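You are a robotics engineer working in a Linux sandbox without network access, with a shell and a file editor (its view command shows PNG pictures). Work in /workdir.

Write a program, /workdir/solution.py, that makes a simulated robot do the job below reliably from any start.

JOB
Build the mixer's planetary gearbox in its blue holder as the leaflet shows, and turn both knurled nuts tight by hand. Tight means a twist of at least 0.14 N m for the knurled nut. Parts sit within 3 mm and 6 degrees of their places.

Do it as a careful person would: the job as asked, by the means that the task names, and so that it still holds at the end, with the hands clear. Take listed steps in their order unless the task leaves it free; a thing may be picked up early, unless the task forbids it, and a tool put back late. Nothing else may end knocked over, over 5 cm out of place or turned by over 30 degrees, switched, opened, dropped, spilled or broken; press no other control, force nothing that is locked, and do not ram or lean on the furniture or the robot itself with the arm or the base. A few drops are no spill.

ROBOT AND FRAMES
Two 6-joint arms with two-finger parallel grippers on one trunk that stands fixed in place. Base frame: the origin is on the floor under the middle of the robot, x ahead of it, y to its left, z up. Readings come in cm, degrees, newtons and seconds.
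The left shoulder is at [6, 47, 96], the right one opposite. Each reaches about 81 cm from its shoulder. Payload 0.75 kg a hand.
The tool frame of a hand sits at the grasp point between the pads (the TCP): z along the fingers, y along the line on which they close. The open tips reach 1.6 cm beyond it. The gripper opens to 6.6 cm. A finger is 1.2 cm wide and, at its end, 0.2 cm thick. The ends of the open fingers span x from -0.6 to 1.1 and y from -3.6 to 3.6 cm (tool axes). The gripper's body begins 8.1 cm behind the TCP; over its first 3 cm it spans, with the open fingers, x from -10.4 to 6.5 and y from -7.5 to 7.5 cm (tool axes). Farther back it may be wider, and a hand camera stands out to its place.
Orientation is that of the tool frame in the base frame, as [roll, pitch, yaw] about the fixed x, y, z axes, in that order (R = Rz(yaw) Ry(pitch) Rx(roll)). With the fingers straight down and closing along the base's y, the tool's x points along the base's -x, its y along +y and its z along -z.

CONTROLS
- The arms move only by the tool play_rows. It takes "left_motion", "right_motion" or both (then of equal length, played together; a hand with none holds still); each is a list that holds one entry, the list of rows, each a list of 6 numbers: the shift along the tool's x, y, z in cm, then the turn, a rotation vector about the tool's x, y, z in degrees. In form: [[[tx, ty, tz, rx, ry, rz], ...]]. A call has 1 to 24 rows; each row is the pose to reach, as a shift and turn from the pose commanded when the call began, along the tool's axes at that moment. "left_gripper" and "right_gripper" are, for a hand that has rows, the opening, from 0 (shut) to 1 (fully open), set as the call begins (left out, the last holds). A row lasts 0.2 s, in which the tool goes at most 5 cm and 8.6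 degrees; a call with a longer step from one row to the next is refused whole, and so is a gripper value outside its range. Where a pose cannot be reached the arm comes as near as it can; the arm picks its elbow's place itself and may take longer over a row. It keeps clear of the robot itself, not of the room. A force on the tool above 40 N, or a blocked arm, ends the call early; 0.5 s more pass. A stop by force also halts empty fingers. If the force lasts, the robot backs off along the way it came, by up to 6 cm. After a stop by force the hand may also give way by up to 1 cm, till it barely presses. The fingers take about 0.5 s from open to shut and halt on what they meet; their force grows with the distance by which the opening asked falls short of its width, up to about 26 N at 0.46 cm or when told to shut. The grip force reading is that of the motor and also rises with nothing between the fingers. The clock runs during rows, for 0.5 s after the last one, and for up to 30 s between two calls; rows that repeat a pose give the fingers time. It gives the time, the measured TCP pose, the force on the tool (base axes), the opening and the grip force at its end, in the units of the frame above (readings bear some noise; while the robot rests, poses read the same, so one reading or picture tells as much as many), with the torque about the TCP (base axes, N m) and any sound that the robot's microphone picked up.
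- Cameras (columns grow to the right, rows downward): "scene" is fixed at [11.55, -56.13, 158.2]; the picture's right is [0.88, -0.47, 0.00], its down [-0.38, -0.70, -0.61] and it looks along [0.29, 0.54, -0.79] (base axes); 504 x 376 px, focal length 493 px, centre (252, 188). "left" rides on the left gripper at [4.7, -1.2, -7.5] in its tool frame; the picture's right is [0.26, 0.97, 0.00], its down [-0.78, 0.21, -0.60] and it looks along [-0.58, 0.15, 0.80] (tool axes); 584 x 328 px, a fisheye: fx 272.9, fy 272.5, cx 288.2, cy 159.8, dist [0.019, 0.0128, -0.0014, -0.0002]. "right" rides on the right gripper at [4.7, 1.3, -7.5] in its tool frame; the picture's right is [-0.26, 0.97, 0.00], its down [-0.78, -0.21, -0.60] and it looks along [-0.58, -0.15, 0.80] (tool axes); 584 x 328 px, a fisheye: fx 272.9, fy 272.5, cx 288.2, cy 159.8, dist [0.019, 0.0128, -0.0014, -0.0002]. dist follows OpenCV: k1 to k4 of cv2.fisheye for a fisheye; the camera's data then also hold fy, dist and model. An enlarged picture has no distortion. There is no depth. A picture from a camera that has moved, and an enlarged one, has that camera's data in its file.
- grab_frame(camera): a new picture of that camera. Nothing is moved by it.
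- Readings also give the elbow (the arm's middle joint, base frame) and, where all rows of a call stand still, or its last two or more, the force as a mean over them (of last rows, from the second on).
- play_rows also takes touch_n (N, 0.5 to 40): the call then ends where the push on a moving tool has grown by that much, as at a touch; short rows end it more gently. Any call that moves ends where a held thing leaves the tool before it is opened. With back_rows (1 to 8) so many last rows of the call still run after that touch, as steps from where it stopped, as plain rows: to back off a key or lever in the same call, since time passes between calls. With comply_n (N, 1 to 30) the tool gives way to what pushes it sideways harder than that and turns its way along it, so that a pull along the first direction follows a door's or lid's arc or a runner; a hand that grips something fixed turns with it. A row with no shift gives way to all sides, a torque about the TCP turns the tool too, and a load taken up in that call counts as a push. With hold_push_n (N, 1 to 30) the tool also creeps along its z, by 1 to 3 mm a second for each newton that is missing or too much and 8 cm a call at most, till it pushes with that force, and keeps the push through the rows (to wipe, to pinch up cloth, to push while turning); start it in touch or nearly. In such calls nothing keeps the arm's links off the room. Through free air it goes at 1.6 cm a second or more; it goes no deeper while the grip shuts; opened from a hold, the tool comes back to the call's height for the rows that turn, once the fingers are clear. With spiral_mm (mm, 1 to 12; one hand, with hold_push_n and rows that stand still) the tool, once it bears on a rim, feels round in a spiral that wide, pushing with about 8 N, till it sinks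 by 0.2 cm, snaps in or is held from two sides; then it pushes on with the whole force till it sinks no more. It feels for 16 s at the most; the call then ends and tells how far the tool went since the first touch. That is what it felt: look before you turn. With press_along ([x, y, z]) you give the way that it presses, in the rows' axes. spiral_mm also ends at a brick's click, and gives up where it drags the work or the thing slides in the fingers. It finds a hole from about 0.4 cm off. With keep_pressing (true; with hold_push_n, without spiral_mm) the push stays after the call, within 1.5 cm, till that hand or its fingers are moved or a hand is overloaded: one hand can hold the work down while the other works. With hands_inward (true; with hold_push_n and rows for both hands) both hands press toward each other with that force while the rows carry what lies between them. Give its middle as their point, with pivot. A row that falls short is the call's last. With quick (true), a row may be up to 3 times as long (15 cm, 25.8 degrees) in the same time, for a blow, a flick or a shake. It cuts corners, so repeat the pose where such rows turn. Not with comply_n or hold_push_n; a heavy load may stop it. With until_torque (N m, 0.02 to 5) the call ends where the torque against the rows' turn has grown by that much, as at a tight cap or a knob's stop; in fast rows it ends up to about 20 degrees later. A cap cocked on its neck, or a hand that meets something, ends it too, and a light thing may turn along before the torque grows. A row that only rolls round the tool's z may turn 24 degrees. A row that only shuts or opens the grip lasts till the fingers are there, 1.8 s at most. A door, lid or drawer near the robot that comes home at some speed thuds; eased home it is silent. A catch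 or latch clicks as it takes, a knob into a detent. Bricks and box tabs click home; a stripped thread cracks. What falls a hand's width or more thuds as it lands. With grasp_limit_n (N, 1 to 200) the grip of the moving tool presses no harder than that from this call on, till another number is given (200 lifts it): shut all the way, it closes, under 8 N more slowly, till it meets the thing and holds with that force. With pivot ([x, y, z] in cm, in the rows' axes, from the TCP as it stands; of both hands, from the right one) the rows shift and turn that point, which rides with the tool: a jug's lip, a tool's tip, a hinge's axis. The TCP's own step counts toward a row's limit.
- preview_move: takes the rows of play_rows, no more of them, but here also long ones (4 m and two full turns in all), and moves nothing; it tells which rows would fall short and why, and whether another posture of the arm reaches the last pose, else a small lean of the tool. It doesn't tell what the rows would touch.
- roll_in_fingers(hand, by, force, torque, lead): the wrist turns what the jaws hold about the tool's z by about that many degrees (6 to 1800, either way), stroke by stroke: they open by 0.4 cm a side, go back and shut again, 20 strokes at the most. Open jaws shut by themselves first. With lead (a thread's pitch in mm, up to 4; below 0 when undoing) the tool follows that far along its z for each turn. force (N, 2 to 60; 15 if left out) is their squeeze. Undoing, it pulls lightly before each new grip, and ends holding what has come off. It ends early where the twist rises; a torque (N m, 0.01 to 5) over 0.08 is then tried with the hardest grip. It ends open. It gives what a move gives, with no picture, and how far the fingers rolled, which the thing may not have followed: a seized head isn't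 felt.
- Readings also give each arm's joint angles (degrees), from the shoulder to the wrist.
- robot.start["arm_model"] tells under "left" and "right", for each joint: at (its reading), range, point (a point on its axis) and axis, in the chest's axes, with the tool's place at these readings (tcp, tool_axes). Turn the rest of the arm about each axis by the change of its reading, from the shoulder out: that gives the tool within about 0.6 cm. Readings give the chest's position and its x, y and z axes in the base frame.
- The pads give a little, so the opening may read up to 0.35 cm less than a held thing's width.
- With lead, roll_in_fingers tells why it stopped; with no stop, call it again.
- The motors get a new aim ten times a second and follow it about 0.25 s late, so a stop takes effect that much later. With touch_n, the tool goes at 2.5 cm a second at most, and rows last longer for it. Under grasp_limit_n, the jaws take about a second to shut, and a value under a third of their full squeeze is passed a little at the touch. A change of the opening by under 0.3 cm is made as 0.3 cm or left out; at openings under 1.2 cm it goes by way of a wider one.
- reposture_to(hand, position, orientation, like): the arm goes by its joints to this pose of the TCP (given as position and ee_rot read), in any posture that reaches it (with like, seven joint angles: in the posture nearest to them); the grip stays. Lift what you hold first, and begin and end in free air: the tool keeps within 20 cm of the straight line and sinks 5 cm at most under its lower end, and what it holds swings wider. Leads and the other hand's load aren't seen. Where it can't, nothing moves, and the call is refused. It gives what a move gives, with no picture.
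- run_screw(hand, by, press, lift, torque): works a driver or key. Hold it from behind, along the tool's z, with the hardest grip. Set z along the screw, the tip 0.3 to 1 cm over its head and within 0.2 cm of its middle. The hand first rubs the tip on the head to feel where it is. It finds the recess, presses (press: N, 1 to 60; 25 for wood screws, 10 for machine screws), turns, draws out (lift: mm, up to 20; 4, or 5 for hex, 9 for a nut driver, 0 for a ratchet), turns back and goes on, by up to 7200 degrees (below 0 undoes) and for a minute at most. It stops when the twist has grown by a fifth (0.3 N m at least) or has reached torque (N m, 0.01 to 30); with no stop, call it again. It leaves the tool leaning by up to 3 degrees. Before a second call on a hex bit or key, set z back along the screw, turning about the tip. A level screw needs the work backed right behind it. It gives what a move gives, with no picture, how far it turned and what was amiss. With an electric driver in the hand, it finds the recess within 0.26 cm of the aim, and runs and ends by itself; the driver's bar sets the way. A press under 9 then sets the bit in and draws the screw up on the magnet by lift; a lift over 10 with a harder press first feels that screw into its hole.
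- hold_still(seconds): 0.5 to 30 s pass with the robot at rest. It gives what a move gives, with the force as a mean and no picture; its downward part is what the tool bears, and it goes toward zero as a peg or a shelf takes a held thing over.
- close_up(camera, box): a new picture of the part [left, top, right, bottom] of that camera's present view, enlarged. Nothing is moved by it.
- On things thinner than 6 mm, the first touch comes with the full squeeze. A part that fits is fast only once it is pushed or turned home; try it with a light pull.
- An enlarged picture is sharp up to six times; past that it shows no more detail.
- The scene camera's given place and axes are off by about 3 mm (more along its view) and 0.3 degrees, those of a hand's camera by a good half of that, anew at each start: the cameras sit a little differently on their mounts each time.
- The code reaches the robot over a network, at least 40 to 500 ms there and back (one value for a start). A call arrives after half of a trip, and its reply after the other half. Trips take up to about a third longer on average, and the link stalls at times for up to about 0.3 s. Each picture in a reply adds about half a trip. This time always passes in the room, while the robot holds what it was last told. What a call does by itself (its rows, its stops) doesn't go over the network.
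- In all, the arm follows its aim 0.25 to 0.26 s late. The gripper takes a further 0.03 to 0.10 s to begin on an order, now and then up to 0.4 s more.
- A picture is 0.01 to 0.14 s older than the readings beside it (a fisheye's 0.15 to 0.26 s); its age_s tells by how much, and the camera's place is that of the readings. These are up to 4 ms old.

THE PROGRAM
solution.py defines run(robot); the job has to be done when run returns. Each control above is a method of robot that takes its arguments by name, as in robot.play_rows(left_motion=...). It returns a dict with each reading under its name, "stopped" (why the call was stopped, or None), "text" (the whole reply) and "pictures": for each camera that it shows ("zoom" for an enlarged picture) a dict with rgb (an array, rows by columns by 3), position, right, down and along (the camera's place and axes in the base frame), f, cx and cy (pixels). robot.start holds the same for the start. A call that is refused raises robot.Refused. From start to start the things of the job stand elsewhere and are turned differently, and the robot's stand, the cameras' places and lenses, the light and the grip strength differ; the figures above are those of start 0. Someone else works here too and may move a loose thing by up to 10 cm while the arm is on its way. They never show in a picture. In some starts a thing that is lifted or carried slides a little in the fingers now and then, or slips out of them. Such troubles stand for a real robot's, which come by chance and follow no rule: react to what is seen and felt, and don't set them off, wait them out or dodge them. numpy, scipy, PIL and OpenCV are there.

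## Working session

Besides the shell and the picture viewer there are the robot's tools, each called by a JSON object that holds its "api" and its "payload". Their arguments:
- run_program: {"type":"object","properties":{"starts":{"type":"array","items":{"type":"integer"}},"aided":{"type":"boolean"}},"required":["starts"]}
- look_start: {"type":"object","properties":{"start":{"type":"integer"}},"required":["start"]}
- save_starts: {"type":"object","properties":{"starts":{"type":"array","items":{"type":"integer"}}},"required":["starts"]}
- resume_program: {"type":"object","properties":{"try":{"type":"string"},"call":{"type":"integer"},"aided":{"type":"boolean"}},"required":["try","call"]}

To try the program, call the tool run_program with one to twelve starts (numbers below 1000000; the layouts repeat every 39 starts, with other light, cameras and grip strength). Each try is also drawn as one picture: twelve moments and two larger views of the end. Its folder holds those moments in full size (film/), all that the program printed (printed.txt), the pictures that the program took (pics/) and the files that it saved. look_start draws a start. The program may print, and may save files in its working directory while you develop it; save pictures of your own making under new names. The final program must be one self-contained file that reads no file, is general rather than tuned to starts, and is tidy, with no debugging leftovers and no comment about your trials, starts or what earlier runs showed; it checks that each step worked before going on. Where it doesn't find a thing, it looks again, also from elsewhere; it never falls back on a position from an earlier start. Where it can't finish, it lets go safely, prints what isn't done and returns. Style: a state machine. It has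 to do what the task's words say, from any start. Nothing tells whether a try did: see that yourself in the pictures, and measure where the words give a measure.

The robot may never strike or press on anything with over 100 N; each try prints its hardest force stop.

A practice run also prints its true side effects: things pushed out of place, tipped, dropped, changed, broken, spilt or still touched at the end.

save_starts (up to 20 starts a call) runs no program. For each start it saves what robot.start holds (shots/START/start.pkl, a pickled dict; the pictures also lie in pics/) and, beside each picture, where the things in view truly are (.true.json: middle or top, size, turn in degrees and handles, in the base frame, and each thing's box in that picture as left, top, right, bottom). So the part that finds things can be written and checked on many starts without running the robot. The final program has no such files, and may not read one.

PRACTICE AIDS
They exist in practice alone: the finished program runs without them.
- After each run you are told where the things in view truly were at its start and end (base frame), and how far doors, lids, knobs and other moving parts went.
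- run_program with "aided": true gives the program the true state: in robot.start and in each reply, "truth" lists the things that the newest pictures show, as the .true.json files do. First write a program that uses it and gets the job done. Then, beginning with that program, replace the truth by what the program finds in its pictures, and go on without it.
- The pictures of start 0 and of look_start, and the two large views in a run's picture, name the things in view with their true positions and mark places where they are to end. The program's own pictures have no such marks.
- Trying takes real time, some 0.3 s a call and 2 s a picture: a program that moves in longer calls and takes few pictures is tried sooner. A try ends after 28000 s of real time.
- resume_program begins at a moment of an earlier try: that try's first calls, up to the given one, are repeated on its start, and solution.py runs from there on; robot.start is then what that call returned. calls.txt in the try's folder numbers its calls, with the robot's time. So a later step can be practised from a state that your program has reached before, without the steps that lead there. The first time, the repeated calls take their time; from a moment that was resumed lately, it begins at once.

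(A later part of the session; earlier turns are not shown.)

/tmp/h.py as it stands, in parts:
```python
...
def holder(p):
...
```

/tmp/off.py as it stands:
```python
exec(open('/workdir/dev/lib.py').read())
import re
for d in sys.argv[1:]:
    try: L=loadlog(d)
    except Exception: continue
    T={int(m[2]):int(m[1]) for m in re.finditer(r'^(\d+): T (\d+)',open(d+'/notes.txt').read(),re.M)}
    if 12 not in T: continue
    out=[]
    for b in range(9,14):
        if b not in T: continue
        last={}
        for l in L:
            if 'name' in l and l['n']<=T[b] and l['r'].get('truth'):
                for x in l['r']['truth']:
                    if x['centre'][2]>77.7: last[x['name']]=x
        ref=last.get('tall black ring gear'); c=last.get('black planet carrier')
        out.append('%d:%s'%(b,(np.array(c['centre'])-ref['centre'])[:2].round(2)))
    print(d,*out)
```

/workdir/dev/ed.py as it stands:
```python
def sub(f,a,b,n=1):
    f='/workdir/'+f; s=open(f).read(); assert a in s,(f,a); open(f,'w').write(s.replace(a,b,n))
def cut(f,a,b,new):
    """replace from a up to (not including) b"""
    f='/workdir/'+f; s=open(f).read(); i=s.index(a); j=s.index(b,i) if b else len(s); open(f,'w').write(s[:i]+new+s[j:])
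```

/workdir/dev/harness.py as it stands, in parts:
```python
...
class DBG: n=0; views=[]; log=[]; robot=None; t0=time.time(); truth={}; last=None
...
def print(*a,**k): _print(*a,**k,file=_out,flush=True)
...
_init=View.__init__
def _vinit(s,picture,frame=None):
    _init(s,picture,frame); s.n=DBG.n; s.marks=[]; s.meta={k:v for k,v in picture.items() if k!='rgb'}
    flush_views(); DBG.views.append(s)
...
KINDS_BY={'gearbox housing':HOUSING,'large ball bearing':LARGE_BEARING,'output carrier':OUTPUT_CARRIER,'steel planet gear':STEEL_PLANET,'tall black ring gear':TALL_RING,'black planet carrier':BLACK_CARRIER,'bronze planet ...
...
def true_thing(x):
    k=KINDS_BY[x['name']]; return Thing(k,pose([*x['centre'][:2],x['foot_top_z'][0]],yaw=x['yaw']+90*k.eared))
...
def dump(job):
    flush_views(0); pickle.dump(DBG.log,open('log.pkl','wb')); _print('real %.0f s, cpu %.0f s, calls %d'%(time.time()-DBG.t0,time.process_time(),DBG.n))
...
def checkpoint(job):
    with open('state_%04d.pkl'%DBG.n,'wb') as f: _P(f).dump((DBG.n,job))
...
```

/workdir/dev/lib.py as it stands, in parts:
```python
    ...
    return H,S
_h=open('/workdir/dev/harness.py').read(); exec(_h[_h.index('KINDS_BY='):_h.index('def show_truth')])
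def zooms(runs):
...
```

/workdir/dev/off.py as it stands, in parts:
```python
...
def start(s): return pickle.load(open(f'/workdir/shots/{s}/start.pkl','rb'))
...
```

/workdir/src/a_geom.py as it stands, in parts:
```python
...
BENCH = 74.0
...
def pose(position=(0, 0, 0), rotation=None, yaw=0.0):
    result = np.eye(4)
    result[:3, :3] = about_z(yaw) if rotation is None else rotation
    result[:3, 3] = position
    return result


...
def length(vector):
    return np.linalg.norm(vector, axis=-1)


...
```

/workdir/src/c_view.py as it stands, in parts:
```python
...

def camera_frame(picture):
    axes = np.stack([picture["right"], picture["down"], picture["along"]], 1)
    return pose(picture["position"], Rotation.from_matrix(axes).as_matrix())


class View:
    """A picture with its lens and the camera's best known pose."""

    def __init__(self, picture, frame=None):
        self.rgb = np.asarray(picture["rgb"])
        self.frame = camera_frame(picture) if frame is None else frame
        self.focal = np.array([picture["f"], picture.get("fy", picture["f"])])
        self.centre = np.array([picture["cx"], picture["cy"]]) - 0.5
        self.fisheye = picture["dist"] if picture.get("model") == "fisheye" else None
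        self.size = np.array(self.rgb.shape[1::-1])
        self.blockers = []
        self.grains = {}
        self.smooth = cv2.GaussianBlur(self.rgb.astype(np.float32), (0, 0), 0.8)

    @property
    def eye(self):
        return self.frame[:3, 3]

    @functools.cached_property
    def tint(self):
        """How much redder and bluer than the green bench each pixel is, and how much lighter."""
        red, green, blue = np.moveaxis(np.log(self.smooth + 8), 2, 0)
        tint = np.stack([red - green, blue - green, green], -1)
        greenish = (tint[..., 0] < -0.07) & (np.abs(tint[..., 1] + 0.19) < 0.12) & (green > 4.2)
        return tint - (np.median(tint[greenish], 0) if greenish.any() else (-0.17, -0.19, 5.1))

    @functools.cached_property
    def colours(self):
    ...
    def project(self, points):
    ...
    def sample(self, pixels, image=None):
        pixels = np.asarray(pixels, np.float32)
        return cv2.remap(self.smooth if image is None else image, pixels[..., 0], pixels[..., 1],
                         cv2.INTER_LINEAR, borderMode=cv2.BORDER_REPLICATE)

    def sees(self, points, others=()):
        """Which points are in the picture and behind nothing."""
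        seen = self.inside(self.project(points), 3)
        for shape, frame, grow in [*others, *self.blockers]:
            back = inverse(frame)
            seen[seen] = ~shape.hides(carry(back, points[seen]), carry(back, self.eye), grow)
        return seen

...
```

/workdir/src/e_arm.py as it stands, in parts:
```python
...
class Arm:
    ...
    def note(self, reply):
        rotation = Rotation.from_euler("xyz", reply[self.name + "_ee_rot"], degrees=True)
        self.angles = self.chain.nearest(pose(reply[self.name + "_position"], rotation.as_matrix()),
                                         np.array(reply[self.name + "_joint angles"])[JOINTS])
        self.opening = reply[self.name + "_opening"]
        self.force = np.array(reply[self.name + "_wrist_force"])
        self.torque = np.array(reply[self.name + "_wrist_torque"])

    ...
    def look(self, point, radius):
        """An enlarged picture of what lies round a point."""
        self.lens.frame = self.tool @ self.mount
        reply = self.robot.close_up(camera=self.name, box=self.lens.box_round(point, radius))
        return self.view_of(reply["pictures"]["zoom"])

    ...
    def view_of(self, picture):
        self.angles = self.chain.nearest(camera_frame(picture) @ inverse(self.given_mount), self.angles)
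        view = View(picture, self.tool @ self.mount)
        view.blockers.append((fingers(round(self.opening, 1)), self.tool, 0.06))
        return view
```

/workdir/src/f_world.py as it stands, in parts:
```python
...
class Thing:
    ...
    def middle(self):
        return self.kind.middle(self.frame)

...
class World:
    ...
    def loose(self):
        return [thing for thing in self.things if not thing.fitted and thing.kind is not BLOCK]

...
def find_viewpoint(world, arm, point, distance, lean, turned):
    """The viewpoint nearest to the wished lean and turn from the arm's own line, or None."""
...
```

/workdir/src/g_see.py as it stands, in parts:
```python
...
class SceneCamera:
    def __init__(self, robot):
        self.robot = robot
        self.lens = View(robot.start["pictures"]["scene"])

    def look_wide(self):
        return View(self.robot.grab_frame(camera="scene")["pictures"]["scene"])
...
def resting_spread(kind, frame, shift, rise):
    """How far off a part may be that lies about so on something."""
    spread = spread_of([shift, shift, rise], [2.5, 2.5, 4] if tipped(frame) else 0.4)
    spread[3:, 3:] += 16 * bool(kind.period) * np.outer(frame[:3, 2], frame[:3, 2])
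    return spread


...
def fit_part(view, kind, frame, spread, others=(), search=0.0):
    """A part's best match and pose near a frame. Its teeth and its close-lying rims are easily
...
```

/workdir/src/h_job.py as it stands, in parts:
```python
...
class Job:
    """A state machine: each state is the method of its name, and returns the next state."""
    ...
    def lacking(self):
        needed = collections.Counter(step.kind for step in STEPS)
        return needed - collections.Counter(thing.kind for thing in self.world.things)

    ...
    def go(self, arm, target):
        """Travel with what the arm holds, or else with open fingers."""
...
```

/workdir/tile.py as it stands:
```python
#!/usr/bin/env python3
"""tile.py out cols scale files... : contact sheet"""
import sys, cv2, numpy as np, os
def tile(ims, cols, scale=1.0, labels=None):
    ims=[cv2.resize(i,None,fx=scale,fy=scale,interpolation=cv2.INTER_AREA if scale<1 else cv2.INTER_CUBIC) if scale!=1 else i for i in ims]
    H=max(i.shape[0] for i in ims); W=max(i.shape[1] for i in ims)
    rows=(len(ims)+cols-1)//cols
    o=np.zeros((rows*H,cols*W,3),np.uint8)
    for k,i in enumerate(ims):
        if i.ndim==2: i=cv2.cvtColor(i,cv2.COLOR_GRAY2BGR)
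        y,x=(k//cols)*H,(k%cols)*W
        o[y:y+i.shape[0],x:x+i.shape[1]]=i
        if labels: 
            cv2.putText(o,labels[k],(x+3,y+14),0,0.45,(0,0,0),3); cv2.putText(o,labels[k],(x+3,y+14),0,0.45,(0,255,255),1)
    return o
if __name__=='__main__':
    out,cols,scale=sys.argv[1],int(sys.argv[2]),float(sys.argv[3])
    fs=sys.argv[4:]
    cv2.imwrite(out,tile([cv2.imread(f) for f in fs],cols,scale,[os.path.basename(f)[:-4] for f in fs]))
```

{"api": "save_starts", "payload": {"starts": [117,118,119,120,121,122,123,124,125,126,127,128,129,130,131,132,133,134,135,136]}}

```text
shots/117: start.pkl, pics/000_scene.true.json, pics/000_right.true.json, pics/000_left.true.json
shots/118: start.pkl, pics/000_scene.true.json, pics/000_right.true.json, pics/000_left.true.json
shots/119: start.pkl, pics/000_scene.true.json, pics/000_right.true.json, pics/000_left.true.json
shots/120: start.pkl, pics/000_scene.true.json, pics/000_right.true.json, pics/000_left.true.json
shots/121: start.pkl, pics/000_scene.true.json, pics/000_right.true.json, pics/000_left.true.json
shots/122: start.pkl, pics/000_scene.true.json, pics/000_right.true.json, pics/000_left.true.json
shots/123: start.pkl, pics/000_scene.true.json, pics/000_right.true.json, pics/000_left.true.json
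shots/124: start.pkl, pics/000_scene.true.json, pics/000_right.true.json, pics/000_left.true.json
shots/125: start.pkl, pics/000_scene.true.json, pics/000_right.true.json, pics/000_left.true.json
shots/126: start.pkl, pics/000_scene.true.json, pics/000_right.true.json, pics/000_left.true.json
shots/127: start.pkl, pics/000_scene.true.json, pics/000_right.true.json, pics/000_left.true.json
shots/128: start.pkl, pics/000_scene.true.json, pics/000_right.true.json, pics/000_left.true.json
shots/129: start.pkl, pics/000_scene.true.json, pics/000_right.true.json, pics/000_left.true.json
shots/130: start.pkl, pics/000_scene.true.json, pics/000_right.true.json, pics/000_left.true.json
shots/131: start.pkl, pics/000_scene.true.json, pics/000_right.true.json, pics/000_left.true.json
shots/132: start.pkl, pics/000_scene.true.json, pics/000_right.true.json, pics/000_left.true.json
shots/133: start.pkl, pics/000_scene.true.json, pics/000_right.true.json, pics/000_left.true.json
shots/134: start.pkl, pics/000_scene.true.json, pics/000_right.true.json, pics/000_left.true.json
shots/135: start.pkl, pics/000_scene.true.json, pics/000_right.true.json, pics/000_left.true.json
shots/136: start.pkl, pics/000_scene.true.json, pics/000_right.true.json, pics/000_left.true.json
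```

{"api": "save_starts", "payload": {"starts": [156,157,158,159,160,161,162,163,164,165,166,167,168,169,170,171,172,173,174,175]}}

```text
shots/156: start.pkl, pics/000_scene.true.json, pics/000_right.true.json, pics/000_left.true.json
shots/157: start.pkl, pics/000_scene.true.json, pics/000_right.true.json, pics/000_left.true.json
shots/158: start.pkl, pics/000_scene.true.json, pics/000_right.true.json, pics/000_left.true.json
shots/159: start.pkl, pics/000_scene.true.json, pics/000_right.true.json, pics/000_left.true.json
shots/160: start.pkl, pics/000_scene.true.json, pics/000_right.true.json, pics/000_left.true.json
shots/161: start.pkl, pics/000_scene.true.json, pics/000_right.true.json, pics/000_left.true.json
shots/162: start.pkl, pics/000_scene.true.json, pics/000_right.true.json, pics/000_left.true.json
shots/163: start.pkl, pics/000_scene.true.json, pics/000_right.true.json, pics/000_left.true.json
shots/164: start.pkl, pics/000_scene.true.json, pics/000_right.true.json, pics/000_left.true.json
shots/165: start.pkl, pics/000_scene.true.json, pics/000_right.true.json, pics/000_left.true.json
shots/166: start.pkl, pics/000_scene.true.json, pics/000_right.true.json, pics/000_left.true.json
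shots/167: start.pkl, pics/000_scene.true.json, pics/000_right.true.json, pics/000_left.true.json
shots/168: start.pkl, pics/000_scene.true.json, pics/000_right.true.json, pics/000_left.true.json
shots/169: start.pkl, pics/000_scene.true.json, pics/000_right.true.json, pics/000_left.true.json
shots/170: start.pkl, pics/000_scene.true.json, pics/000_right.true.json, pics/000_left.true.json
shots/171: start.pkl, pics/000_scene.true.json, pics/000_right.true.json, pics/000_left.true.json
shots/172: start.pkl, pics/000_scene.true.json, pics/000_right.true.json, pics/000_left.true.json
shots/173: start.pkl, pics/000_scene.true.json, pics/000_right.true.json, pics/000_left.true.json
shots/174: start.pkl, pics/000_scene.true.json, pics/000_right.true.json, pics/000_left.true.json
shots/175: start.pkl, pics/000_scene.true.json, pics/000_right.true.json, pics/000_left.true.json
```

```bash
cd /workdir; cat > /tmp/lt.py <<'E'
exec(open('/workdir/dev/lib.py').read())
rows=[]
for d in sorted(glob.glob('shots/*'),key=lambda s:int(s.split('/')[1])):
    s=pickle.load(open(d+'/start.pkl','rb')); n=int(d.split('/')[1])
    out=[]
    for cam in ('left','right','scene'):
        v=View(s['pictures'][cam]); g=v.colours['green']
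        m=np.median(v.rgb[g],0) if g.any() else np.zeros(3)
        out+= [m, g.mean()]
    rows.append((n,out,'head' in s['text'], [k for k in s if 'head' in k], s['pictures']['scene']['position'], s['pictures']['scene']['f'], s['chest position']))
for n,o,h,k,p,f,c in rows:
    print(n,' | '.join('%3d %3d %3d %.2f (%.2f %.2f)'%(*o[i],o[i+1],np.log((o[i][0]+8)/(o[i][1]+8)),np.log((o[i][2]+8)/(o[i][1]+8))) for i in (0,2,4)),'HEAD' if h else '',np.round(p).astype(int),int(f))
E
python3 /tmp/lt.py
```

```text
0 118 139 107 0.22 (-0.15 -0.25) | 175 204 164 0.22 (-0.15 -0.21) | 142 163 127 0.18 (-0.13 -0.24)  [ 12 -56 158] 493
1 135 159 127 0.20 (-0.16 -0.21) | 161 182 143 0.25 (-0.12 -0.23) | 128 151 123 0.14 (-0.16 -0.19)  [  6  -7 179] 467
2 134 161 127 0.21 (-0.17 -0.22) | 134 163 130 0.31 (-0.19 -0.21) | 150 172 133 0.17 (-0.13 -0.24)  [ 10   3 179] 497
3 135 161 133 0.21 (-0.17 -0.18) | 153 181 152 0.23 (-0.16 -0.17) | 135 165 139 0.17 (-0.19 -0.16)  [  9 -70 118] 510
4 108 131 109 0.11 (-0.18 -0.17) | 139 164 137 0.26 (-0.16 -0.17) | 113 135 111 0.20 (-0.17 -0.18)  [  1   5 173] 516
5 131 154 127 0.26 (-0.15 -0.18) | 164 187 153 0.27 (-0.13 -0.19) | 160 186 153 0.13 (-0.14 -0.19)  [  0 -95 157] 516
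6 127 148 113 0.28 (-0.14 -0.25) | 164 195 157 0.26 (-0.17 -0.21) | 140 163 127 0.18 (-0.14 -0.24)  [  2 -16 173] 503
7 124 151 123 0.22 (-0.19 -0.19) | 142 174 144 0.33 (-0.19 -0.18) | 125 156 131 0.20 (-0.21 -0.17)  [ 16  71 134] 509
8 121 141 108 0.21 (-0.14 -0.25) | 123 151 121 0.28 (-0.19 -0.21) | 130 159 128 0.20 (-0.19 -0.21)  [ 14 -69 143] 491
9 137 165 135 0.24 (-0.18 -0.19) | 126 144 114 0.27 (-0.13 -0.22) | 155 185 154 0.17 (-0.17 -0.18)  [  4 -77 120] 465
10 131 159 129 0.22 (-0.18 -0.20) | 164 196 165 0.31 (-0.17 -0.16) | 116 141 115 0.14 (-0.18 -0.19)  [ 15  66 136] 469
11 128 146 111 0.23 (-0.12 -0.26) | 144 166 133 0.31 (-0.14 -0.21) | 146 161 121 0.16 (-0.09 -0.27)  [ -1  -4 179] 516
12 118 142 117 0.25 (-0.17 -0.18) | 140 164 138 0.30 (-0.15 -0.16) | 130 152 124 0.12 (-0.15 -0.19)  [-15 -51 143] 487
13 124 155 125 0.20 (-0.21 -0.20) | 142 172 142 0.22 (-0.18 -0.18) | 112 139 112 0.14 (-0.20 -0.20)  [ 25  63 152] 441
14 132 154 118 0.20 (-0.15 -0.25) | 171 206 166 0.31 (-0.18 -0.21) | 129 152 116 0.18 (-0.16 -0.25)  [ 10  85 135] 506
15  94 119  99 0.13 (-0.22 -0.17) | 135 161 137 0.23 (-0.17 -0.15) | 132 164 140 0.19 (-0.21 -0.15)  [ 16 -69 141] 477
16 104 129 105 0.18 (-0.20 -0.19) | 116 143 121 0.26 (-0.20 -0.16) | 128 172 153 0.16 (-0.28 -0.11)  [  4 -78 113] 503
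17 110 133 106 0.23 (-0.18 -0.21) | 111 136 113 0.27 (-0.19 -0.17) | 105 130 106 0.15 (-0.20 -0.19)  [ 12  -8 180] 459
18 128 161 138 0.18 (-0.22 -0.15) | 152 188 159 0.24 (-0.20 -0.16) | 125 153 129 0.16 (-0.19 -0.16)  [  7 -77 115] 516
19 117 145 125 0.28 (-0.20 -0.14) | 150 182 158 0.24 (-0.18 -0.14) | 141 170 145 0.15 (-0.18 -0.15)  [ -7 -77 135] 443
78  78  94  71 0.15 (-0.17 -0.26) | 130 162 129 0.30 (-0.21 -0.22) | 113 135 102 0.19 (-0.17 -0.26)  [ 21  42 165] 499
79 132 163 144 0.21 (-0.20 -0.12) | 162 198 175 0.22 (-0.19 -0.12) | 121 157 141 0.11 (-0.25 -0.10)  [ 13  81 106] 516
80 110 139 118 0.22 (-0.22 -0.15) | 147 190 167 0.24 (-0.24 -0.12) | 156 191 163 0.18 (-0.19 -0.15)  [  5 -72 144] 471
81 122 145 118 0.19 (-0.16 -0.19) | 143 168 139 0.32 (-0.15 -0.18) | 139 160 129 0.13 (-0.13 -0.20)  [ -2  82 120] 488
82  95 121  98 0.18 (-0.23 -0.20) | 121 148 120 0.24 (-0.19 -0.20) | 122 156 125 0.17 (-0.23 -0.21)  [ 10 -72 111] 504
83 115 142 120 0.22 (-0.20 -0.16) | 144 190 172 0.28 (-0.26 -0.10) | 131 166 145 0.14 (-0.22 -0.13)  [  0  16 170] 420
84 170 199 165 0.26 (-0.15 -0.18) | 207 237 193 0.19 (-0.13 -0.20) | 164 197 167 0.18 (-0.18 -0.16)  [ 17 -87 134] 506
85 118 144 118 0.23 (-0.19 -0.19) | 140 168 140 0.32 (-0.17 -0.17) |  98 121  99 0.14 (-0.20 -0.19)  [ 16  68 140] 438
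86 114 142 127 0.22 (-0.21 -0.11) | 155 175 145 0.28 (-0.12 -0.18) | 140 170 146 0.20 (-0.18 -0.14)  [ 17 -74 138] 508
87 116 143 115 0.25 (-0.20 -0.21) | 130 157 130 0.29 (-0.18 -0.18) | 128 155 123 0.19 (-0.18 -0.22)  [ 17 -71 140] 489
88 146 178 155 0.15 (-0.19 -0.13) | 177 217 186 0.31 (-0.20 -0.15) | 127 154 133 0.14 (-0.18 -0.14)  [ 11  61 140] 468
89 139 167 138 0.19 (-0.17 -0.18) | 152 181 149 0.31 (-0.17 -0.19) | 139 165 136 0.15 (-0.16 -0.18)  [  2 -18 179] 516
90 127 153 120 0.25 (-0.18 -0.23) | 131 160 129 0.26 (-0.19 -0.20) | 135 162 129 0.17 (-0.17 -0.22)  [ 16 -72 136] 444
91 122 144 113 0.20 (-0.16 -0.23) | 131 159 132 0.23 (-0.18 -0.18) | 152 184 152 0.18 (-0.18 -0.18)  [ 10 -63 142] 491
92 140 169 137 0.22 (-0.18 -0.20) | 172 205 165 0.31 (-0.17 -0.21) | 145 175 143 0.17 (-0.18 -0.19)  [  4  84 135] 494
93  69  88  70 0.15 (-0.22 -0.21) | 179 224 192 0.20 (-0.22 -0.15) | 138 163 131 0.18 (-0.16 -0.21)  [  3 -68 136] 506
94 147 177 140 0.22 (-0.18 -0.22) | 114 161 140 0.31 (-0.33 -0.13) | 119 143 112 0.15 (-0.17 -0.23)  [  9  72 144] 450
95 117 146 119 0.24 (-0.21 -0.19) | 145 174 142 0.30 (-0.17 -0.19) | 118 137 109 0.16 (-0.14 -0.21)  [  1 -13 176] 472
96 138 159 128 0.25 (-0.13 -0.21) | 154 183 149 0.24 (-0.16 -0.20) | 159 195 161 0.19 (-0.20 -0.18)  [ 18 -60 152] 485
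97 130 158 131 0.27 (-0.18 -0.18) | 142 171 140 0.28 (-0.18 -0.19) | 128 164 140 0.20 (-0.23 -0.15)  [  8 -14 178] 488
117 122 147 124 0.15 (-0.18 -0.16) |   2   4   3 0.00 (-0.18 -0.09) | 128 155 136 0.17 (-0.18 -0.12)  [ 12 -75 137] 478
118  96 128 108 0.20 (-0.27 -0.16) | 131 158 129 0.25 (-0.18 -0.19) | 130 158 132 0.17 (-0.18 -0.17)  [  2 -85 129] 502
119 104 132 103 0.21 (-0.22 -0.23) | 132 159 126 0.25 (-0.18 -0.22) | 122 140 106 0.15 (-0.13 -0.26)  [  6 -85 119] 516
120 125 170 144 0.18 (-0.29 -0.16) | 122 151 123 0.32 (-0.20 -0.19) | 127 155 129 0.16 (-0.19 -0.17)  [ 17 -73 115] 511
121 126 154 132 0.20 (-0.19 -0.15) | 171 204 172 0.25 (-0.17 -0.16) | 166 195 161 0.16 (-0.15 -0.18)  [-15 -38 147] 510
122 127 158 133 0.26 (-0.21 -0.16) | 170 208 176 0.26 (-0.19 -0.16) | 162 190 157 0.14 (-0.15 -0.18)  [  7  11 173] 423
123 105 130 108 0.26 (-0.20 -0.17) | 145 177 152 0.26 (-0.19 -0.15) | 103 124 102 0.18 (-0.17 -0.18)  [ 20 -75 152] 506
124 121 148 122 0.25 (-0.19 -0.18) | 165 202 164 0.34 (-0.19 -0.20) | 152 178 143 0.13 (-0.15 -0.21)  [  2  -4 208] 516
125 129 161 139 0.22 (-0.21 -0.14) | 141 171 147 0.20 (-0.18 -0.14) | 142 177 155 0.20 (-0.21 -0.13)  [ 11 -67 144] 499
126 120 144 117 0.23 (-0.17 -0.20) | 158 191 160 0.28 (-0.18 -0.17) | 139 160 129 0.20 (-0.13 -0.20)  [  8 -71 136] 474
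127 141 171 144 0.19 (-0.18 -0.16) | 154 186 158 0.18 (-0.18 -0.16) | 125 149 123 0.15 (-0.17 -0.18)  [ 17  64 140] 467
128 120 137 103 0.23 (-0.12 -0.27) | 137 157 122 0.28 (-0.13 -0.24) | 117 137 104 0.13 (-0.15 -0.26)  [  1  77 130] 516
129 144 175 144 0.26 (-0.19 -0.19) | 162 194 158 0.30 (-0.17 -0.20) | 150 179 148 0.16 (-0.17 -0.18)  [  5  -1 176] 464
130 134 168 146 0.15 (-0.21 -0.13) | 164 199 173 0.29 (-0.19 -0.13) | 118 146 126 0.17 (-0.20 -0.14)  [ 24  74 138] 472
131 126 150 122 0.20 (-0.16 -0.20) | 150 177 144 0.29 (-0.16 -0.20) | 142 163 130 0.20 (-0.13 -0.21)  [ 13  79 145] 516
132  99 117  88 0.16 (-0.16 -0.26) | 146 170 134 0.30 (-0.14 -0.23) | 132 156 120 0.17 (-0.16 -0.25)  [  2  12 174] 516
133 114 143 122 0.20 (-0.21 -0.15) | 139 170 147 0.29 (-0.19 -0.14) | 115 143 121 0.17 (-0.21 -0.16)  [ 12  82 129] 495
134 154 171 133 0.25 (-0.10 -0.24) | 194 217 169 0.29 (-0.11 -0.24) | 196 229 183 0.15 (-0.15 -0.22)  [  1 -74 145] 435
135 172 203 167 0.27 (-0.16 -0.19) | 175 205 168 0.27 (-0.15 -0.19) | 179 209 169 0.19 (-0.15 -0.20)  [ 18 -67 144] 479
136 129 159 139 0.26 (-0.20 -0.13) | 146 189 173 0.33 (-0.25 -0.08) | 150 181 158 0.13 (-0.18 -0.13)  [ -9 -74 190] 516
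156 135 165 132 0.21 (-0.19 -0.21) | 158 194 160 0.28 (-0.20 -0.18) | 127 153 124 0.18 (-0.18 -0.20)  [ 23 -77 141] 470
157 123 145 115 0.21 (-0.16 -0.22) | 123 147 124 0.26 (-0.17 -0.16) | 129 156 132 0.22 (-0.18 -0.16)  [ 10 -77 146] 516
158 137 174 145 0.23 (-0.23 -0.17) | 152 189 156 0.29 (-0.21 -0.18) | 109 141 118 0.23 (-0.24 -0.17)  [  6 -76 138] 516
159 123 156 131 0.19 (-0.22 -0.17) | 145 182 155 0.34 (-0.22 -0.15) | 110 140 118 0.18 (-0.23 -0.16)  [  6   8 174] 488
160 105 127  98 0.19 (-0.18 -0.24) | 121 142 111 0.27 (-0.15 -0.23) | 105 128 103 0.16 (-0.19 -0.20)  [ 15  80 139] 475
161 105 131 107 0.25 (-0.21 -0.19) | 124 153 127 0.25 (-0.20 -0.18) | 139 168 138 0.11 (-0.18 -0.19)  [ 12  11 175] 383
162 105 134 112 0.28 (-0.23 -0.17) | 136 168 143 0.26 (-0.20 -0.15) | 137 170 145 0.15 (-0.21 -0.15)  [  7 -92 113] 499
163 117 143 116 0.24 (-0.19 -0.20) | 151 188 158 0.28 (-0.21 -0.17) | 145 181 146 0.20 (-0.21 -0.20)  [ 19 -69 139] 480
164 147 178 146 0.22 (-0.18 -0.19) | 169 209 176 0.28 (-0.20 -0.16) | 131 161 136 0.13 (-0.20 -0.16)  [ 14  64 146] 438
165 166 205 177 0.22 (-0.20 -0.14) | 179 206 171 0.28 (-0.13 -0.18) | 127 147 121 0.15 (-0.14 -0.18)  [ 10  82 117] 516
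166 128 155 127 0.21 (-0.18 -0.19) | 140 174 146 0.26 (-0.21 -0.17) | 142 163 131 0.17 (-0.13 -0.21)  [ 13 -84 117] 484
167 164 195 162 0.23 (-0.17 -0.18) | 152 181 152 0.20 (-0.17 -0.17) | 150 181 152 0.17 (-0.18 -0.17)  [ -2 -74 139] 506
168 130 161 138 0.22 (-0.20 -0.15) | 135 181 164 0.25 (-0.28 -0.09) | 157 186 157 0.18 (-0.16 -0.16)  [ 16 -60 151] 465
169 116 138 110 0.20 (-0.16 -0.21) | 147 175 142 0.31 (-0.17 -0.20) | 119 142 111 0.17 (-0.17 -0.23)  [ 26  80 128] 498
170 117 135 105 0.21 (-0.13 -0.24) | 135 158 126 0.27 (-0.15 -0.21) | 130 153 124 0.17 (-0.15 -0.20)  [ 12 -58 143] 464
171 131 157 131 0.20 (-0.17 -0.17) | 134 170 150 0.23 (-0.23 -0.12) | 113 145 127 0.19 (-0.23 -0.13)  [ 14 -71 137] 497
172 146 176 142 0.16 (-0.18 -0.20) | 198 238 196 0.28 (-0.18 -0.19) | 138 162 129 0.16 (-0.15 -0.22)  [ 13   4 179] 450
173 115 138 109 0.22 (-0.17 -0.22) | 120 148 121 0.23 (-0.20 -0.19) | 128 158 127 0.13 (-0.20 -0.21)  [ -2  46 156] 463
174 125 154 132 0.24 (-0.20 -0.15) | 139 181 164 0.34 (-0.25 -0.09) | 116 151 130 0.13 (-0.25 -0.14)  [ 20  91 117] 496
175 152 178 142 0.25 (-0.15 -0.22) | 189 223 181 0.29 (-0.16 -0.20) | 173 216 181 0.18 (-0.21 -0.17)  [ -1 -85 125] 516
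```

```bash
cd /workdir; python3 tile.py v/a.png 3 1 shots/117/pics/000_left.png shots/117/pics/000_right.png shots/117/pics/000_scene.png shots/93/pics/000_left.png shots/94/pics/000_right.png shots/78/pics/000_left.png shots/84/pics/000_right.png shots/172/pics/000_right.png shots/136/pics/000_right.png; python3 -c "
import pickle;s=pickle.load(open('shots/117/start.pkl','rb'));print(s['text'][:1500])"
```

```text
time_s: 0.0
left_position: [27.09, 10.01, 106.52]
left_ee_rot: [179.2, -0.5, 179.8]
left_wrist_force: [0.4, -0.6, 0.3]
left_wrist_torque: [0.02, -0.01, 0.0]
left_opening: 6.6
left_finger_force: 0.0
left_joint angles: [60.3, 14.0, 0.0, 70.6, 0.0, 96.4, 60.0]
left_elbow: [12.51, 35.71, 123.72]
right_position: [36.58, -19.99, 99.67]
right_ee_rot: [-179.4, -0.7, -179.8]
right_wrist_force: [-0.1, 0.0, 0.5]
right_wrist_torque: [-0.01, 0.0, 0.02]
right_opening: 6.6
right_finger_force: 0.1
right_joint angles: [41.5, 10.8, 0.0, 88.2, 0.0, 81.9, 41.2]
right_elbow: [14.6, -39.41, 124.29]
chest position: [-0.01, 0.0, 95.99]
chest axes: [[1.0, 0.0, 0.0], [0.0, 1.0, 0.0], [0.0, 0.0, 1.0]]
```

View /workdir/v/a.png

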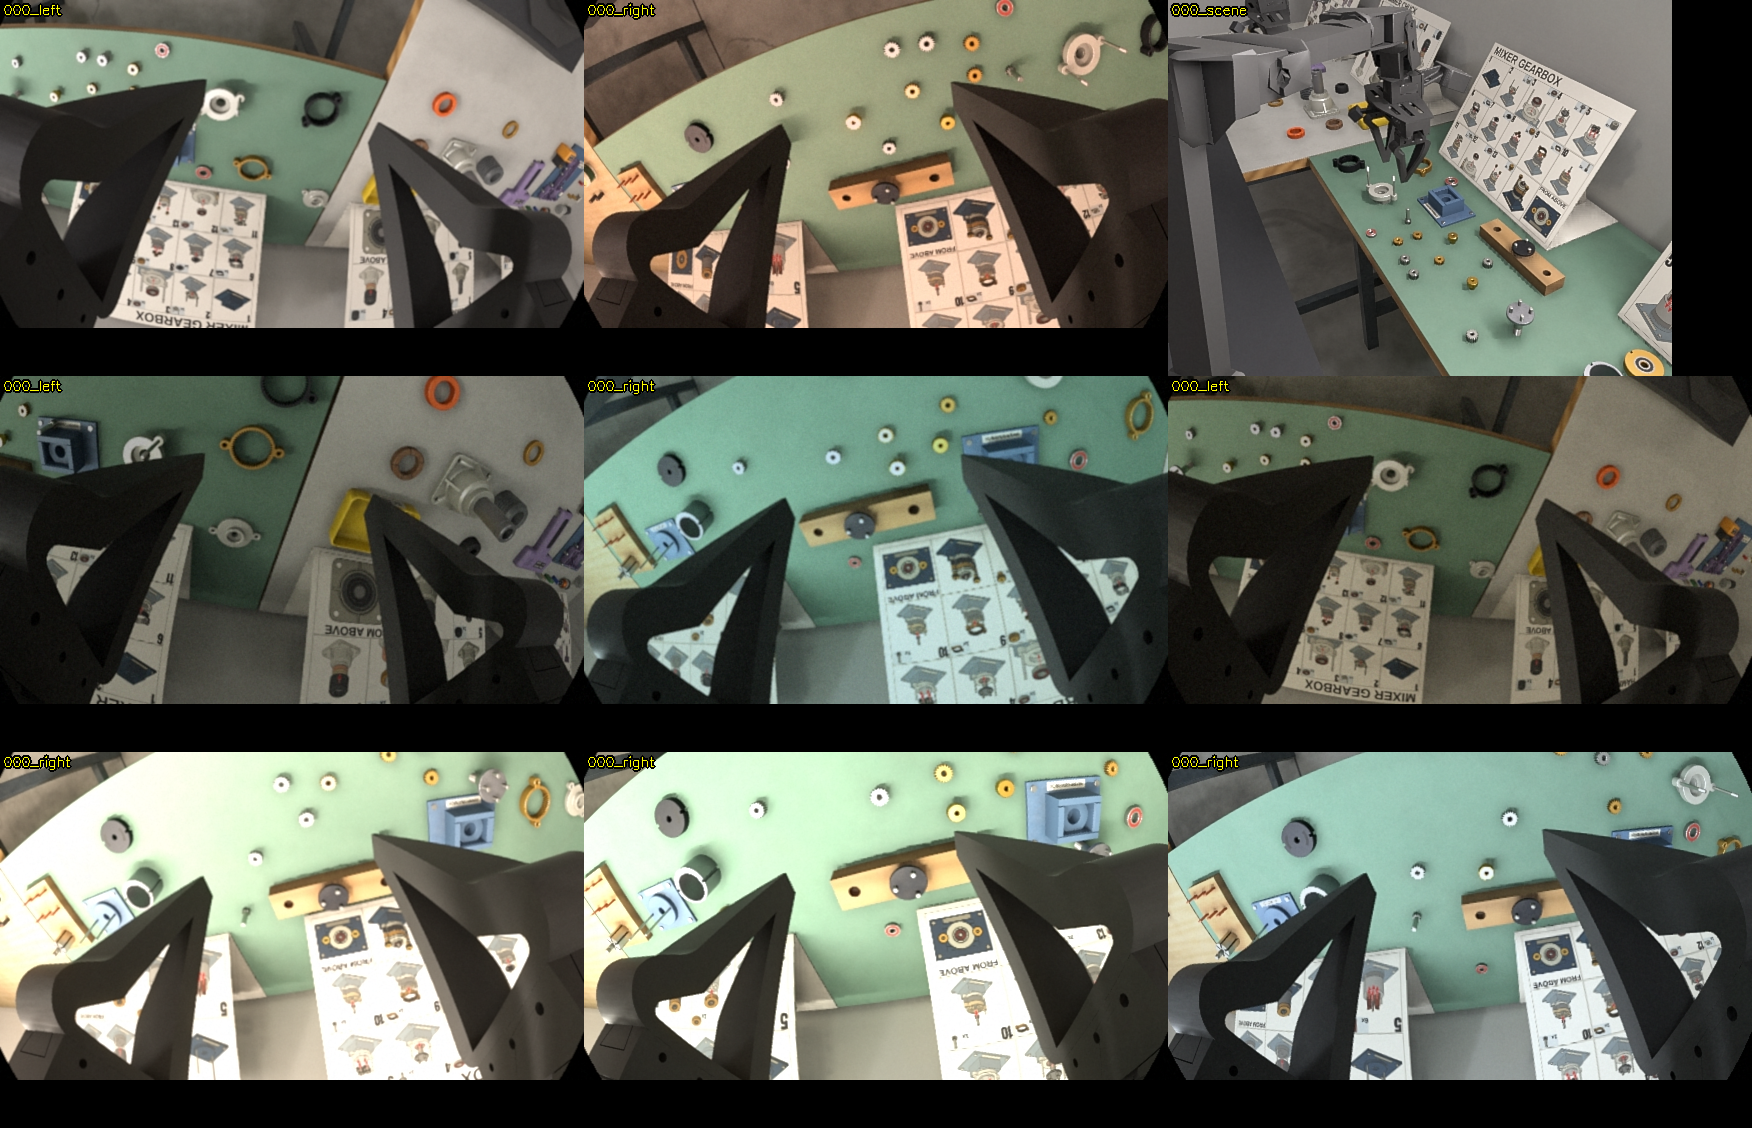

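```bash
cd /workdir; cat src/d_parts.py | sed -n 1,75p; grep -n "colours\|has_colour\|\.tint" src/*.py | cut -c1-170; cat dev/off.py
```

```text
# ----------------------------------------------------------------------------------------------
# The holder and the parts. Each frame lies on the axis, at the bottom; ears lie along its y.
# ----------------------------------------------------------------------------------------------


def rectangle(x, y):
    return np.array([[x, y], [-x, y], [-x, -y], [x, -y]])


def holder_shape():
    shape = Shape(0.2).box((-4.2, 4.2), (-5.5, 5.5), (0, 0.6)).outline(rectangle(4.17, 5.46), 0.58)
    shape.outline(rectangle(2.65, 3.1), 3.6).outline(rectangle(2.65, 3.1), 0.6)
    shape.outline(rectangle(0.5, 2.8) - (3.45, 0), 0.65).circle(1.0, 2.36)
    for side in (-1, 1):
        shape.box((side * 1.9, side * 2.65), (-3.1, 3.1), (0, 3.6))
        shape.box((-2.65, 2.65), (side * 2.35, side * 3.1), (0, 3.6))
        shape.line((side * 1.9, -3.1, 3.6), (side * 1.9, 3.1, 3.6))
        shape.line((-1.7, side * 2.35, 3.6), (1.7, side * 2.35, 3.6))
    for corner, bolt in zip(rectangle(2.65, 3.1), rectangle(3.4, 4.7)):
        shape.line((*corner, 0.6), (*corner, 3.6))
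        shape.outline(heading(np.arange(6) * 60.0)[:, :2] * 0.425 + bolt, 0.9)
        shape.tube(0.37, 0, 0.9, at=bolt)
    return shape


def add_ears(shape, low, high, holes=True):
    for side, at in zip((-1, 1), STUDS):
        angles = np.arange(-135.0, 136, 15) + 90 * side
        shape.tube(0.62, low, high, 0.28 * holes, at).barrel(0.62, low, high, at)
        shape.circle(0.62, low, at, angles).circle(0.62, high, at, angles)
        shape.box((-0.35, 0.35), (side * 2.7, side * 3.1), (low, high))
        if holes:
            shape.circle(0.37, high, at)
    return shape


def housing_shape():
    shape = add_ears(Shape().drum(2.8, 1.4, 2.6, 1.62), 1.4, 2.6, holes=False)
    shape.tube(1.7, 0, 1.7, 0.82).circle(1.705, 2.6).circle(1.62, 1.7).circle(0.82, 1.7)
    for at in STUDS:
        shape.pin(0.245, 2.6, 7.52, at)
    return shape


def ring_shape(height):
    return add_ears(Shape().drum(2.8, 0, height, 2.35), 0, height)


def cover_shape():
    shape = add_ears(Shape().drum(2.8, 0, 0.7, 0.55), 0, 0.7).drum(1.47, 0.7, 1.58, 1.12)
    return shape.circle(1.2, 1.58).circle(0.55, 0.88)


def carrier_shape(pins, low, high, top, *shaft):
    """The shaft is given by pieces: radius, lower and upper end."""
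    shape = Shape(0.1).drum(2.15, low, high - 0.045).circle(2.105, high)
    for radius, lower, upper in shaft:
        shape.tube(radius, lower - 0.1, upper).barrel(radius, lower, upper).circle(radius + 0.01, lower)
    for at in pin_places(pins):
        shape.pin(0.29, high, top, at)
    return shape


def pin_places(count):
    return heading(np.arange(count) * 360 / count)[:, :2] * 1.5


def bearing_shape(radius, height, bore, seal):
    shape = Shape(0.08).drum(radius, 0, height - 0.04, bore).circle(bore, height - 0.04)
    for edge in (bore + 0.045, *seal, radius - 0.043):
        shape.circle(edge, height)
    return shape


def planet_shape(height):
src/c_view.py:38:    def colours(self):
src/c_view.py:39:        redder, bluer, lighter = np.moveaxis(self.tint, 2, 0)
src/c_view.py:48:    def has_colour(self, colour, shape, frame, others=(), strict=True):
src/c_view.py:56:        lighter = self.tint[y, x, 2]
src/c_view.py:57:        glaring = (lighter > 0.2) & ~self.colours["bronze"][y, x]
src/c_view.py:60:            if self.colours[hue][y, x].sum() > least:
src/f_world.py:51:        green = view.sample(view.project(self.cells), view.colours["green"].astype(np.float32)) > 0.9
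src/g_see.py:27:    for mask, middle in blobs(view.colours["blue"], 40):
src/g_sort.py:9:    shows = {name: mask[pixels[..., 1], pixels[..., 0]] for name, mask in view.colours.items()}
src/g_sort.py:74:            or not view.has_colour(kind.colour, kind.shape, frame, others, not tipped(frame))):
src/g_sort.py:86:        shown = view.colours[kind.colour][pixels[:, 1], pixels[:, 0]] if kind.colour != "steel" else [1]
src/g_sort.py:100:    wood = view.colours["bronze"] & world.on_bench(places)
src/g_sort.py:116:    return view.sees(thing.middle[None])[0] and covered.any() and view.colours["green"][covered].mean() > 0.9
src/h_job.py:259:                or not view.has_colour(kind.colour, kind.shape, frame, others, strict=False)):
import sys; sys.path.insert(0,'/workdir'); sys.path.insert(0,'/workdir/dev')
from base import *
from tile import tile
import json, glob
def ortho(c,z,x0,x1,y0,y1,res):
    xs=np.arange(x1,x0,-res); ys=np.arange(y1,y0,-res)
    P=np.stack(np.broadcast_arrays(xs[:,None],ys[None,:],np.full((1,1),z)),-1)
    uv=project(c,P).astype(np.float32)-0.5
    return cv2.remap(c['rgb'],uv[...,0],uv[...,1],cv2.INTER_LINEAR)
def start(s): return pickle.load(open(f'/workdir/shots/{s}/start.pkl','rb'))
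def truth(s):
    seen={}
    for c in ('scene','left','right'):
        for x in json.load(open(f'/workdir/shots/{s}/pics/000_{c}.true.json'))['things']: seen.setdefault((x['name'],tuple(x['centre'])),x)
    return list(seen.values())
def wr(n,im): cv2.imwrite('/workdir/v/'+n,im[...,::-1])
def lastrun(k=1): return sorted(glob.glob('/workdir/runs/*'),key=lambda d:int(d.split('/')[-1].split('_')[0]))[-k]
def loadlog(d=None): return pickle.load(open((d or lastrun())+'/log.pkl','rb'))
def planeview(c,O,U,V,u0,u1,v0,v1,res,grid=1.0,gamma=1.0):
    us=np.arange(u0,u1,res); vs=np.arange(v1,v0,-res)
    P=np.asarray(O)+us[None,:,None]*np.asarray(U)+vs[:,None,None]*np.asarray(V)
    uv=project(c,P).astype(np.float32)-0.5
    im=cv2.remap(c['rgb'],uv[...,0],uv[...,1],cv2.INTER_CUBIC)
    im=(255*(im/255.)**gamma).astype(np.uint8)
    if grid:
        o=im.copy()
        for u in np.arange(np.ceil(u0/grid),u1/grid)*grid:
            x=int(round((u-u0)/res)); cv2.line(o,(x,0),(x,len(vs)),(255,0,0) if abs(u)<1e-6 else (0,0,255),1); cv2.putText(im,'%g'%round(u,2),(x+1,12),0,.4,(255,255,0))
        for v in np.arange(np.ceil(v0/grid),v1/grid)*grid:
            y=int(round((v1-v)/res)); cv2.line(o,(0,y),(len(us),y),(255,0,0) if abs(v)<1e-6 else (0,0,255),1); cv2.putText(im,'%g'%round(v,2),(0,y-1),0,.4,(255,255,0))
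        im=cv2.addWeighted(im,.7,o,.3,0)
    return im
def pics(L): return {l['tag']:(list(l['r']['pictures'].values())[0],l['state']) for l in L if l['r']['pictures']}
def spose(st,h): return np.array(st[h+'_position']),rpy(st[h+'_ee_rot'])
```

```bash
cd /workdir; cat > /tmp/lt2.py <<'E'
exec(open('/workdir/dev/lib.py').read())
def log_tint(rgb):
    red, green, blue = np.moveaxis(np.log(rgb + 8.0), -1, 0)
    return np.stack([red - green, blue - green, green], -1)
def bench_tint(view):
    places = np.stack(np.meshgrid(np.arange(36, 55.0), np.arange(-40, 23.0), BENCH), -1).reshape(-1, 3)
    rgb = view.sample(view.project(places[view.sees(places)])[None])[0]
    tints = log_tint(rgb[rgb.max(1) < 248])
    tints = tints[tints[:, 2] > np.percentile(tints[:, 2], 90) - 0.6]
    alike = length(tints[:, None, :2] - tints[:, :2]) < 0.05
    return np.median(tints[alike[alike.sum(1).argmax()]], 0), alike.sum(1).max()/len(tints), len(tints)
for d in sorted(glob.glob('shots/*'),key=lambda s:int(s.split('/')[1])):
    s=pickle.load(open(d+'/start.pkl','rb')); n=int(d.split('/')[1]); out=[]
    for cam in ('left','right','scene'):
        v=View(s['pictures'][cam]); t,f,k=bench_tint(v)
        out.append((t,f,k))
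    if any(f<.5 or k<200 or length(t[:2]-(-.18,-.18))>.09 for t,f,k in out): print(n,' | '.join('%s %.2f %d'%o for o in out))
for d in ('runs/042_start46','runs/042_start41'):
    L=[]
    for f in sorted(glob.glob(d+'/pics/*.png'))[3:130:3]:
        im=cv2.imread(f)[...,::-1].astype(np.float32); t=log_tint(im); g=(t[...,0]<-.07)&(abs(t[...,1]+.19)<.12)&(t[...,2]>4.2)
        if g.mean()>.1: L.append('%s:%s'%(os.path.basename(f)[4],np.median(im[g],0).astype(int)))
    print(*L)
E
python3 /tmp/lt2.py
```

```text
11 [-0.12 -0.25  5.14] 0.89 844 | [-0.13 -0.21  5.12] 0.84 930 | [-0.1  -0.27  5.13] 0.78 936
16 [-0.2  -0.19  4.96] 0.65 471 | [-0.2  -0.17  4.98] 0.80 760 | [-0.29 -0.12  5.16] 0.70 960
79 [-0.2  -0.12  5.16] 0.86 665 | [-0.2  -0.12  5.25] 0.65 773 | [-0.24 -0.1   5.12] 0.68 884
83 [-0.19 -0.15  5.11] 0.87 792 | [-0.27 -0.1   5.23] 0.77 845 | [-0.22 -0.13  5.19] 0.71 762
94 [-0.17 -0.22  5.25] 0.81 793 | [-0.32 -0.13  5.09] 0.78 821 | [-0.16 -0.22  5.16] 0.77 1025
117 [-0.16 -0.15  5.07] 0.90 757 | [-0.02 -0.23  5.07] 0.90 978 | [-0.19 -0.13  5.04] 0.86 1090
119 [-0.22 -0.23  4.94] 0.86 869 | [-0.18 -0.23  5.03] 0.79 906 | [-0.13 -0.26  4.9 ] 0.71 1037
120 [-0.28 -0.14  5.27] 0.76 502 | [-0.2  -0.19  5.08] 0.88 839 | [-0.19 -0.18  5.07] 0.79 829
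128 [-0.11 -0.25  5.1 ] 0.88 928 | [-0.13 -0.23  5.07] 0.85 872 | [-0.13 -0.23  5.12] 0.82 971
134 [-0.1  -0.23  5.23] 0.91 834 | [-0.11 -0.24  5.33] 0.77 725 | [-0.15 -0.22  5.3 ] 0.78 996
136 [-0.2  -0.13  5.09] 0.81 593 | [-0.25 -0.09  5.15] 0.80 715 | [-0.18 -0.14  5.06] 0.57 1014
168 [-0.2  -0.14  5.15] 0.80 780 | [-0.28 -0.1   5.19] 0.80 899 | [-0.17 -0.16  5.22] 0.73 980
174 [-0.18 -0.14  5.16] 0.87 788 | [-0.25 -0.1   5.23] 0.89 826 | [-0.22 -0.13  5.22] 0.80 955
s:[173 192 150] z:[152 170 134] z:[142 159 125] z:[147 164 129] z:[185 210 159] z:[170 193 146] z:[161 183 138] z:[186 211 160] z:[221 249 190] z:[204 229 174] r:[219 247 189] z:[223 252 193] r:[186 210 160] z:[199 225 171] l:[142 159 125] z:[141 158 124] z:[147 164 129] z:[153 172 135] z:[139 156 121] l:[146 163 128] z:[101 115  87] l:[149 166 131] z:[140 157 123] z:[158 177 140] z:[135 152 120] z:[201 228 174] z:[191 216 164] z:[187 212 161] z:[222 249 191] r:[202 228 174] l:[152 170 134] z:[137 154 121] z:[120 135 104] z:[124 140 108] z:[128 145 112] z:[131 146 115] z:[124 139 108] z:[153 172 135] z:[148 166 131] z:[156 177 132] z:[168 190 144] z:[146 166 124] z:[155 176 132]
z:[122 155 126] z:[108 138 112] z:[ 96 123  99] z:[125 156 128] z:[113 142 116] z:[118 148 120] z:[128 158 130] r:[128 158 131] z:[130 160 131] z:[146 179 149] z:[144 178 148] z:[116 148 121] z:[113 144 117] z:[100 129 104] _:[ 98 123 100] _:[112 141 114] _:[ 94 119  96] _:[104 131 106] _:[123 153 125] l:[114 146 119] z:[ 91 117  95] _:[101 127 103] _:[ 96 122  99] _:[103 130 105] _:[111 139 113] z:[110 141 115] _:[104 130 106] z:[ 99 128 103] _:[111 139 113] _:[119 149 122] z:[104 133 108] r:[137 170 140] _:[110 138 112] _:[ 81 102  82] _:[ 99 125 101] z:[114 141 116] _:[111 140 114] _:[107 135 109] _:[108 136 110] z:[119 147 122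] z:[139 170 141] _:[ 95 123  99]
```

```bash
cd /workdir; cp -r src /tmp/src_bak4; cat > /tmp/e2.py <<'E'
exec(open('dev/ed.py').read())
f='src/c_view.py'
sub(f,'''class View:
    """A picture with its lens and the camera's best known pose."""

    def __init__(self, picture, frame=None):''','''def tint_of(rgb):
    """How much redder and bluer than green pixels are, and how light, as logarithms."""
    red, green, blue = np.moveaxis(np.log(rgb + 8), -1, 0)
    return np.stack([red - green, blue - green, green], -1)


class View:
    """A picture with its lens, the camera's best known pose, and the tint that it gives the bench."""

    def __init__(self, picture, frame=None, bench=None):''')
sub(f,'''(0, 0), 0.8)

''','''(0, 0), 0.8)
        self.bench = self.find_bench_tint() if bench is None else bench

''')
cut(f,'''    @functools.cached_property
    def tint(self):''','''    @functools.cached_property
    def colours''','''    def find_bench_tint(self):
        """The commonest tint among the lighter pixels that show the middle of the bench."""
        places = np.stack(np.meshgrid(np.arange(36, 55), np.arange(-40, 23), BENCH), -1).reshape(-1, 3)
        rgb = self.sample(self.project(places)[None])[0][self.sees(places)]
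        tints = tint_of(rgb[rgb.max(1) < CLIPPED])
        if len(tints) < 50:
            return np.array([-0.18, -0.18, 5.1])
        tints = tints[tints[:, 2] > np.percentile(tints[:, 2], 90) - 0.6]
        alike = length(tints[:, None, :2] - tints[:, :2]) < 0.05
        return np.median(tints[alike[alike.sum(1).argmax()]], 0)

    @functools.cached_property
    def tint(self):
        """How much redder and bluer than the green bench each pixel is, and how much lighter."""
        rgb = self.smooth.copy()
        only_green = (rgb[..., 1] >= CLIPPED) & (rgb[..., ::2] < CLIPPED).all(-1)
        unclipped = ((rgb[..., ::2] + 8) / np.exp(self.bench[:2])).min(-1) - 8
        rgb[only_green, 1] = np.maximum(rgb[..., 1], unclipped)[only_green]
        tint = tint_of(rgb) - self.bench
        greenish = (length(tint[..., :2]) < 0.1) & (tint[..., 2] > -0.8)
        return tint - (np.median(tint[greenish], 0) if greenish.mean() > 0.02 else 0)

''')
sub(f,'''def camera_frame(picture):''','''CLIPPED = 249


def camera_frame(picture):''')
sub(f,'''-----


CLIPPED''','''-----

CLIPPED''')
sub('src/e_arm.py','View(picture, self.tool @ self.mount)','View(picture, self.tool @ self.mount, self.lens.bench)')
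sub('src/g_see.py','["pictures"]["scene"])\n\n    def look(self','["pictures"]["scene"], bench=self.lens.bench)\n\n    def look(self')
sub('src/g_see.py','["pictures"]["zoom"])','["pictures"]["zoom"], bench=self.lens.bench)')
f='dev/harness.py'
sub(f,'''def _vinit(s,picture,frame=None):
    _init(s,picture,frame); s.n=DBG.n; s.marks=[]; s.meta={k:v for k,v in picture.items() if k!='rgb'}''','''def _vinit(s,picture,frame=None,bench=None):
    _init(s,picture,frame,picture.get('bench',bench)); s.n=DBG.n; s.marks=[]; s.meta={k:v for k,v in picture.items() if k!='rgb'}; s.meta['bench']=s.bench
    DBG.log.append(dict(view=s.n,meta=s.meta,frame=s.frame))''')
E
python3 /tmp/e2.py; cat > dev/t2.py <<'E'
# colour data: survey, then close views of true parts
def _s(job):
    note('STOCK',len(job.world.things),[k.name for k in job.lacking().elements()])
    T={}
    for l in DBG.log:
        for x in (l.get('r') or {}).get('truth') or []:
            if x['name'] in KINDS_BY: T[(x['name'],tuple(np.round(x['centre'][:2])))]=x
    pickle.dump(list(T.values()),open('T.pkl','wb'))
    checkpoint(job)
    for x in T.values():
        t=true_thing(x); m=[o for o in job.world.things if length((o.middle-t.middle)[:2])<1.2 and o.kind is t.kind]
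        if not m: note('MISSED',x['name'],x['centre'])
    for o in job.world.loose():
        if not [x for x in T.values() if KINDS_BY[x['name']] is o.kind and length(o.middle[:2]-x['centre'][:2])<1.2]: note('FALSE',o.kind.name,o.middle)
    rng=np.random.default_rng(1)
    for arm in job.arms:
        for x in T.values():
            t=true_thing(x); p=np.array(x['centre'])
            if job.arms[int(p[1]<job.world.holder[1,3]/2)] is not arm: continue
            tg=find_viewpoint(job.world,arm,p,17,rng.uniform(-30,0),rng.uniform(-40,40))
            if tg is None: continue
            job.go(arm,tg); v=arm.look(p,t.kind.size*.6+2.3)
            m,fr=fit_part(v,t.kind,t.frame,resting_spread(t.kind,t.frame,1.7,.4),(),1.7); note('close',x['name'],m)
    raise Stop
Job.search=_s
E
./mk harness n0 t1 t2
```

```text
(no output)
```

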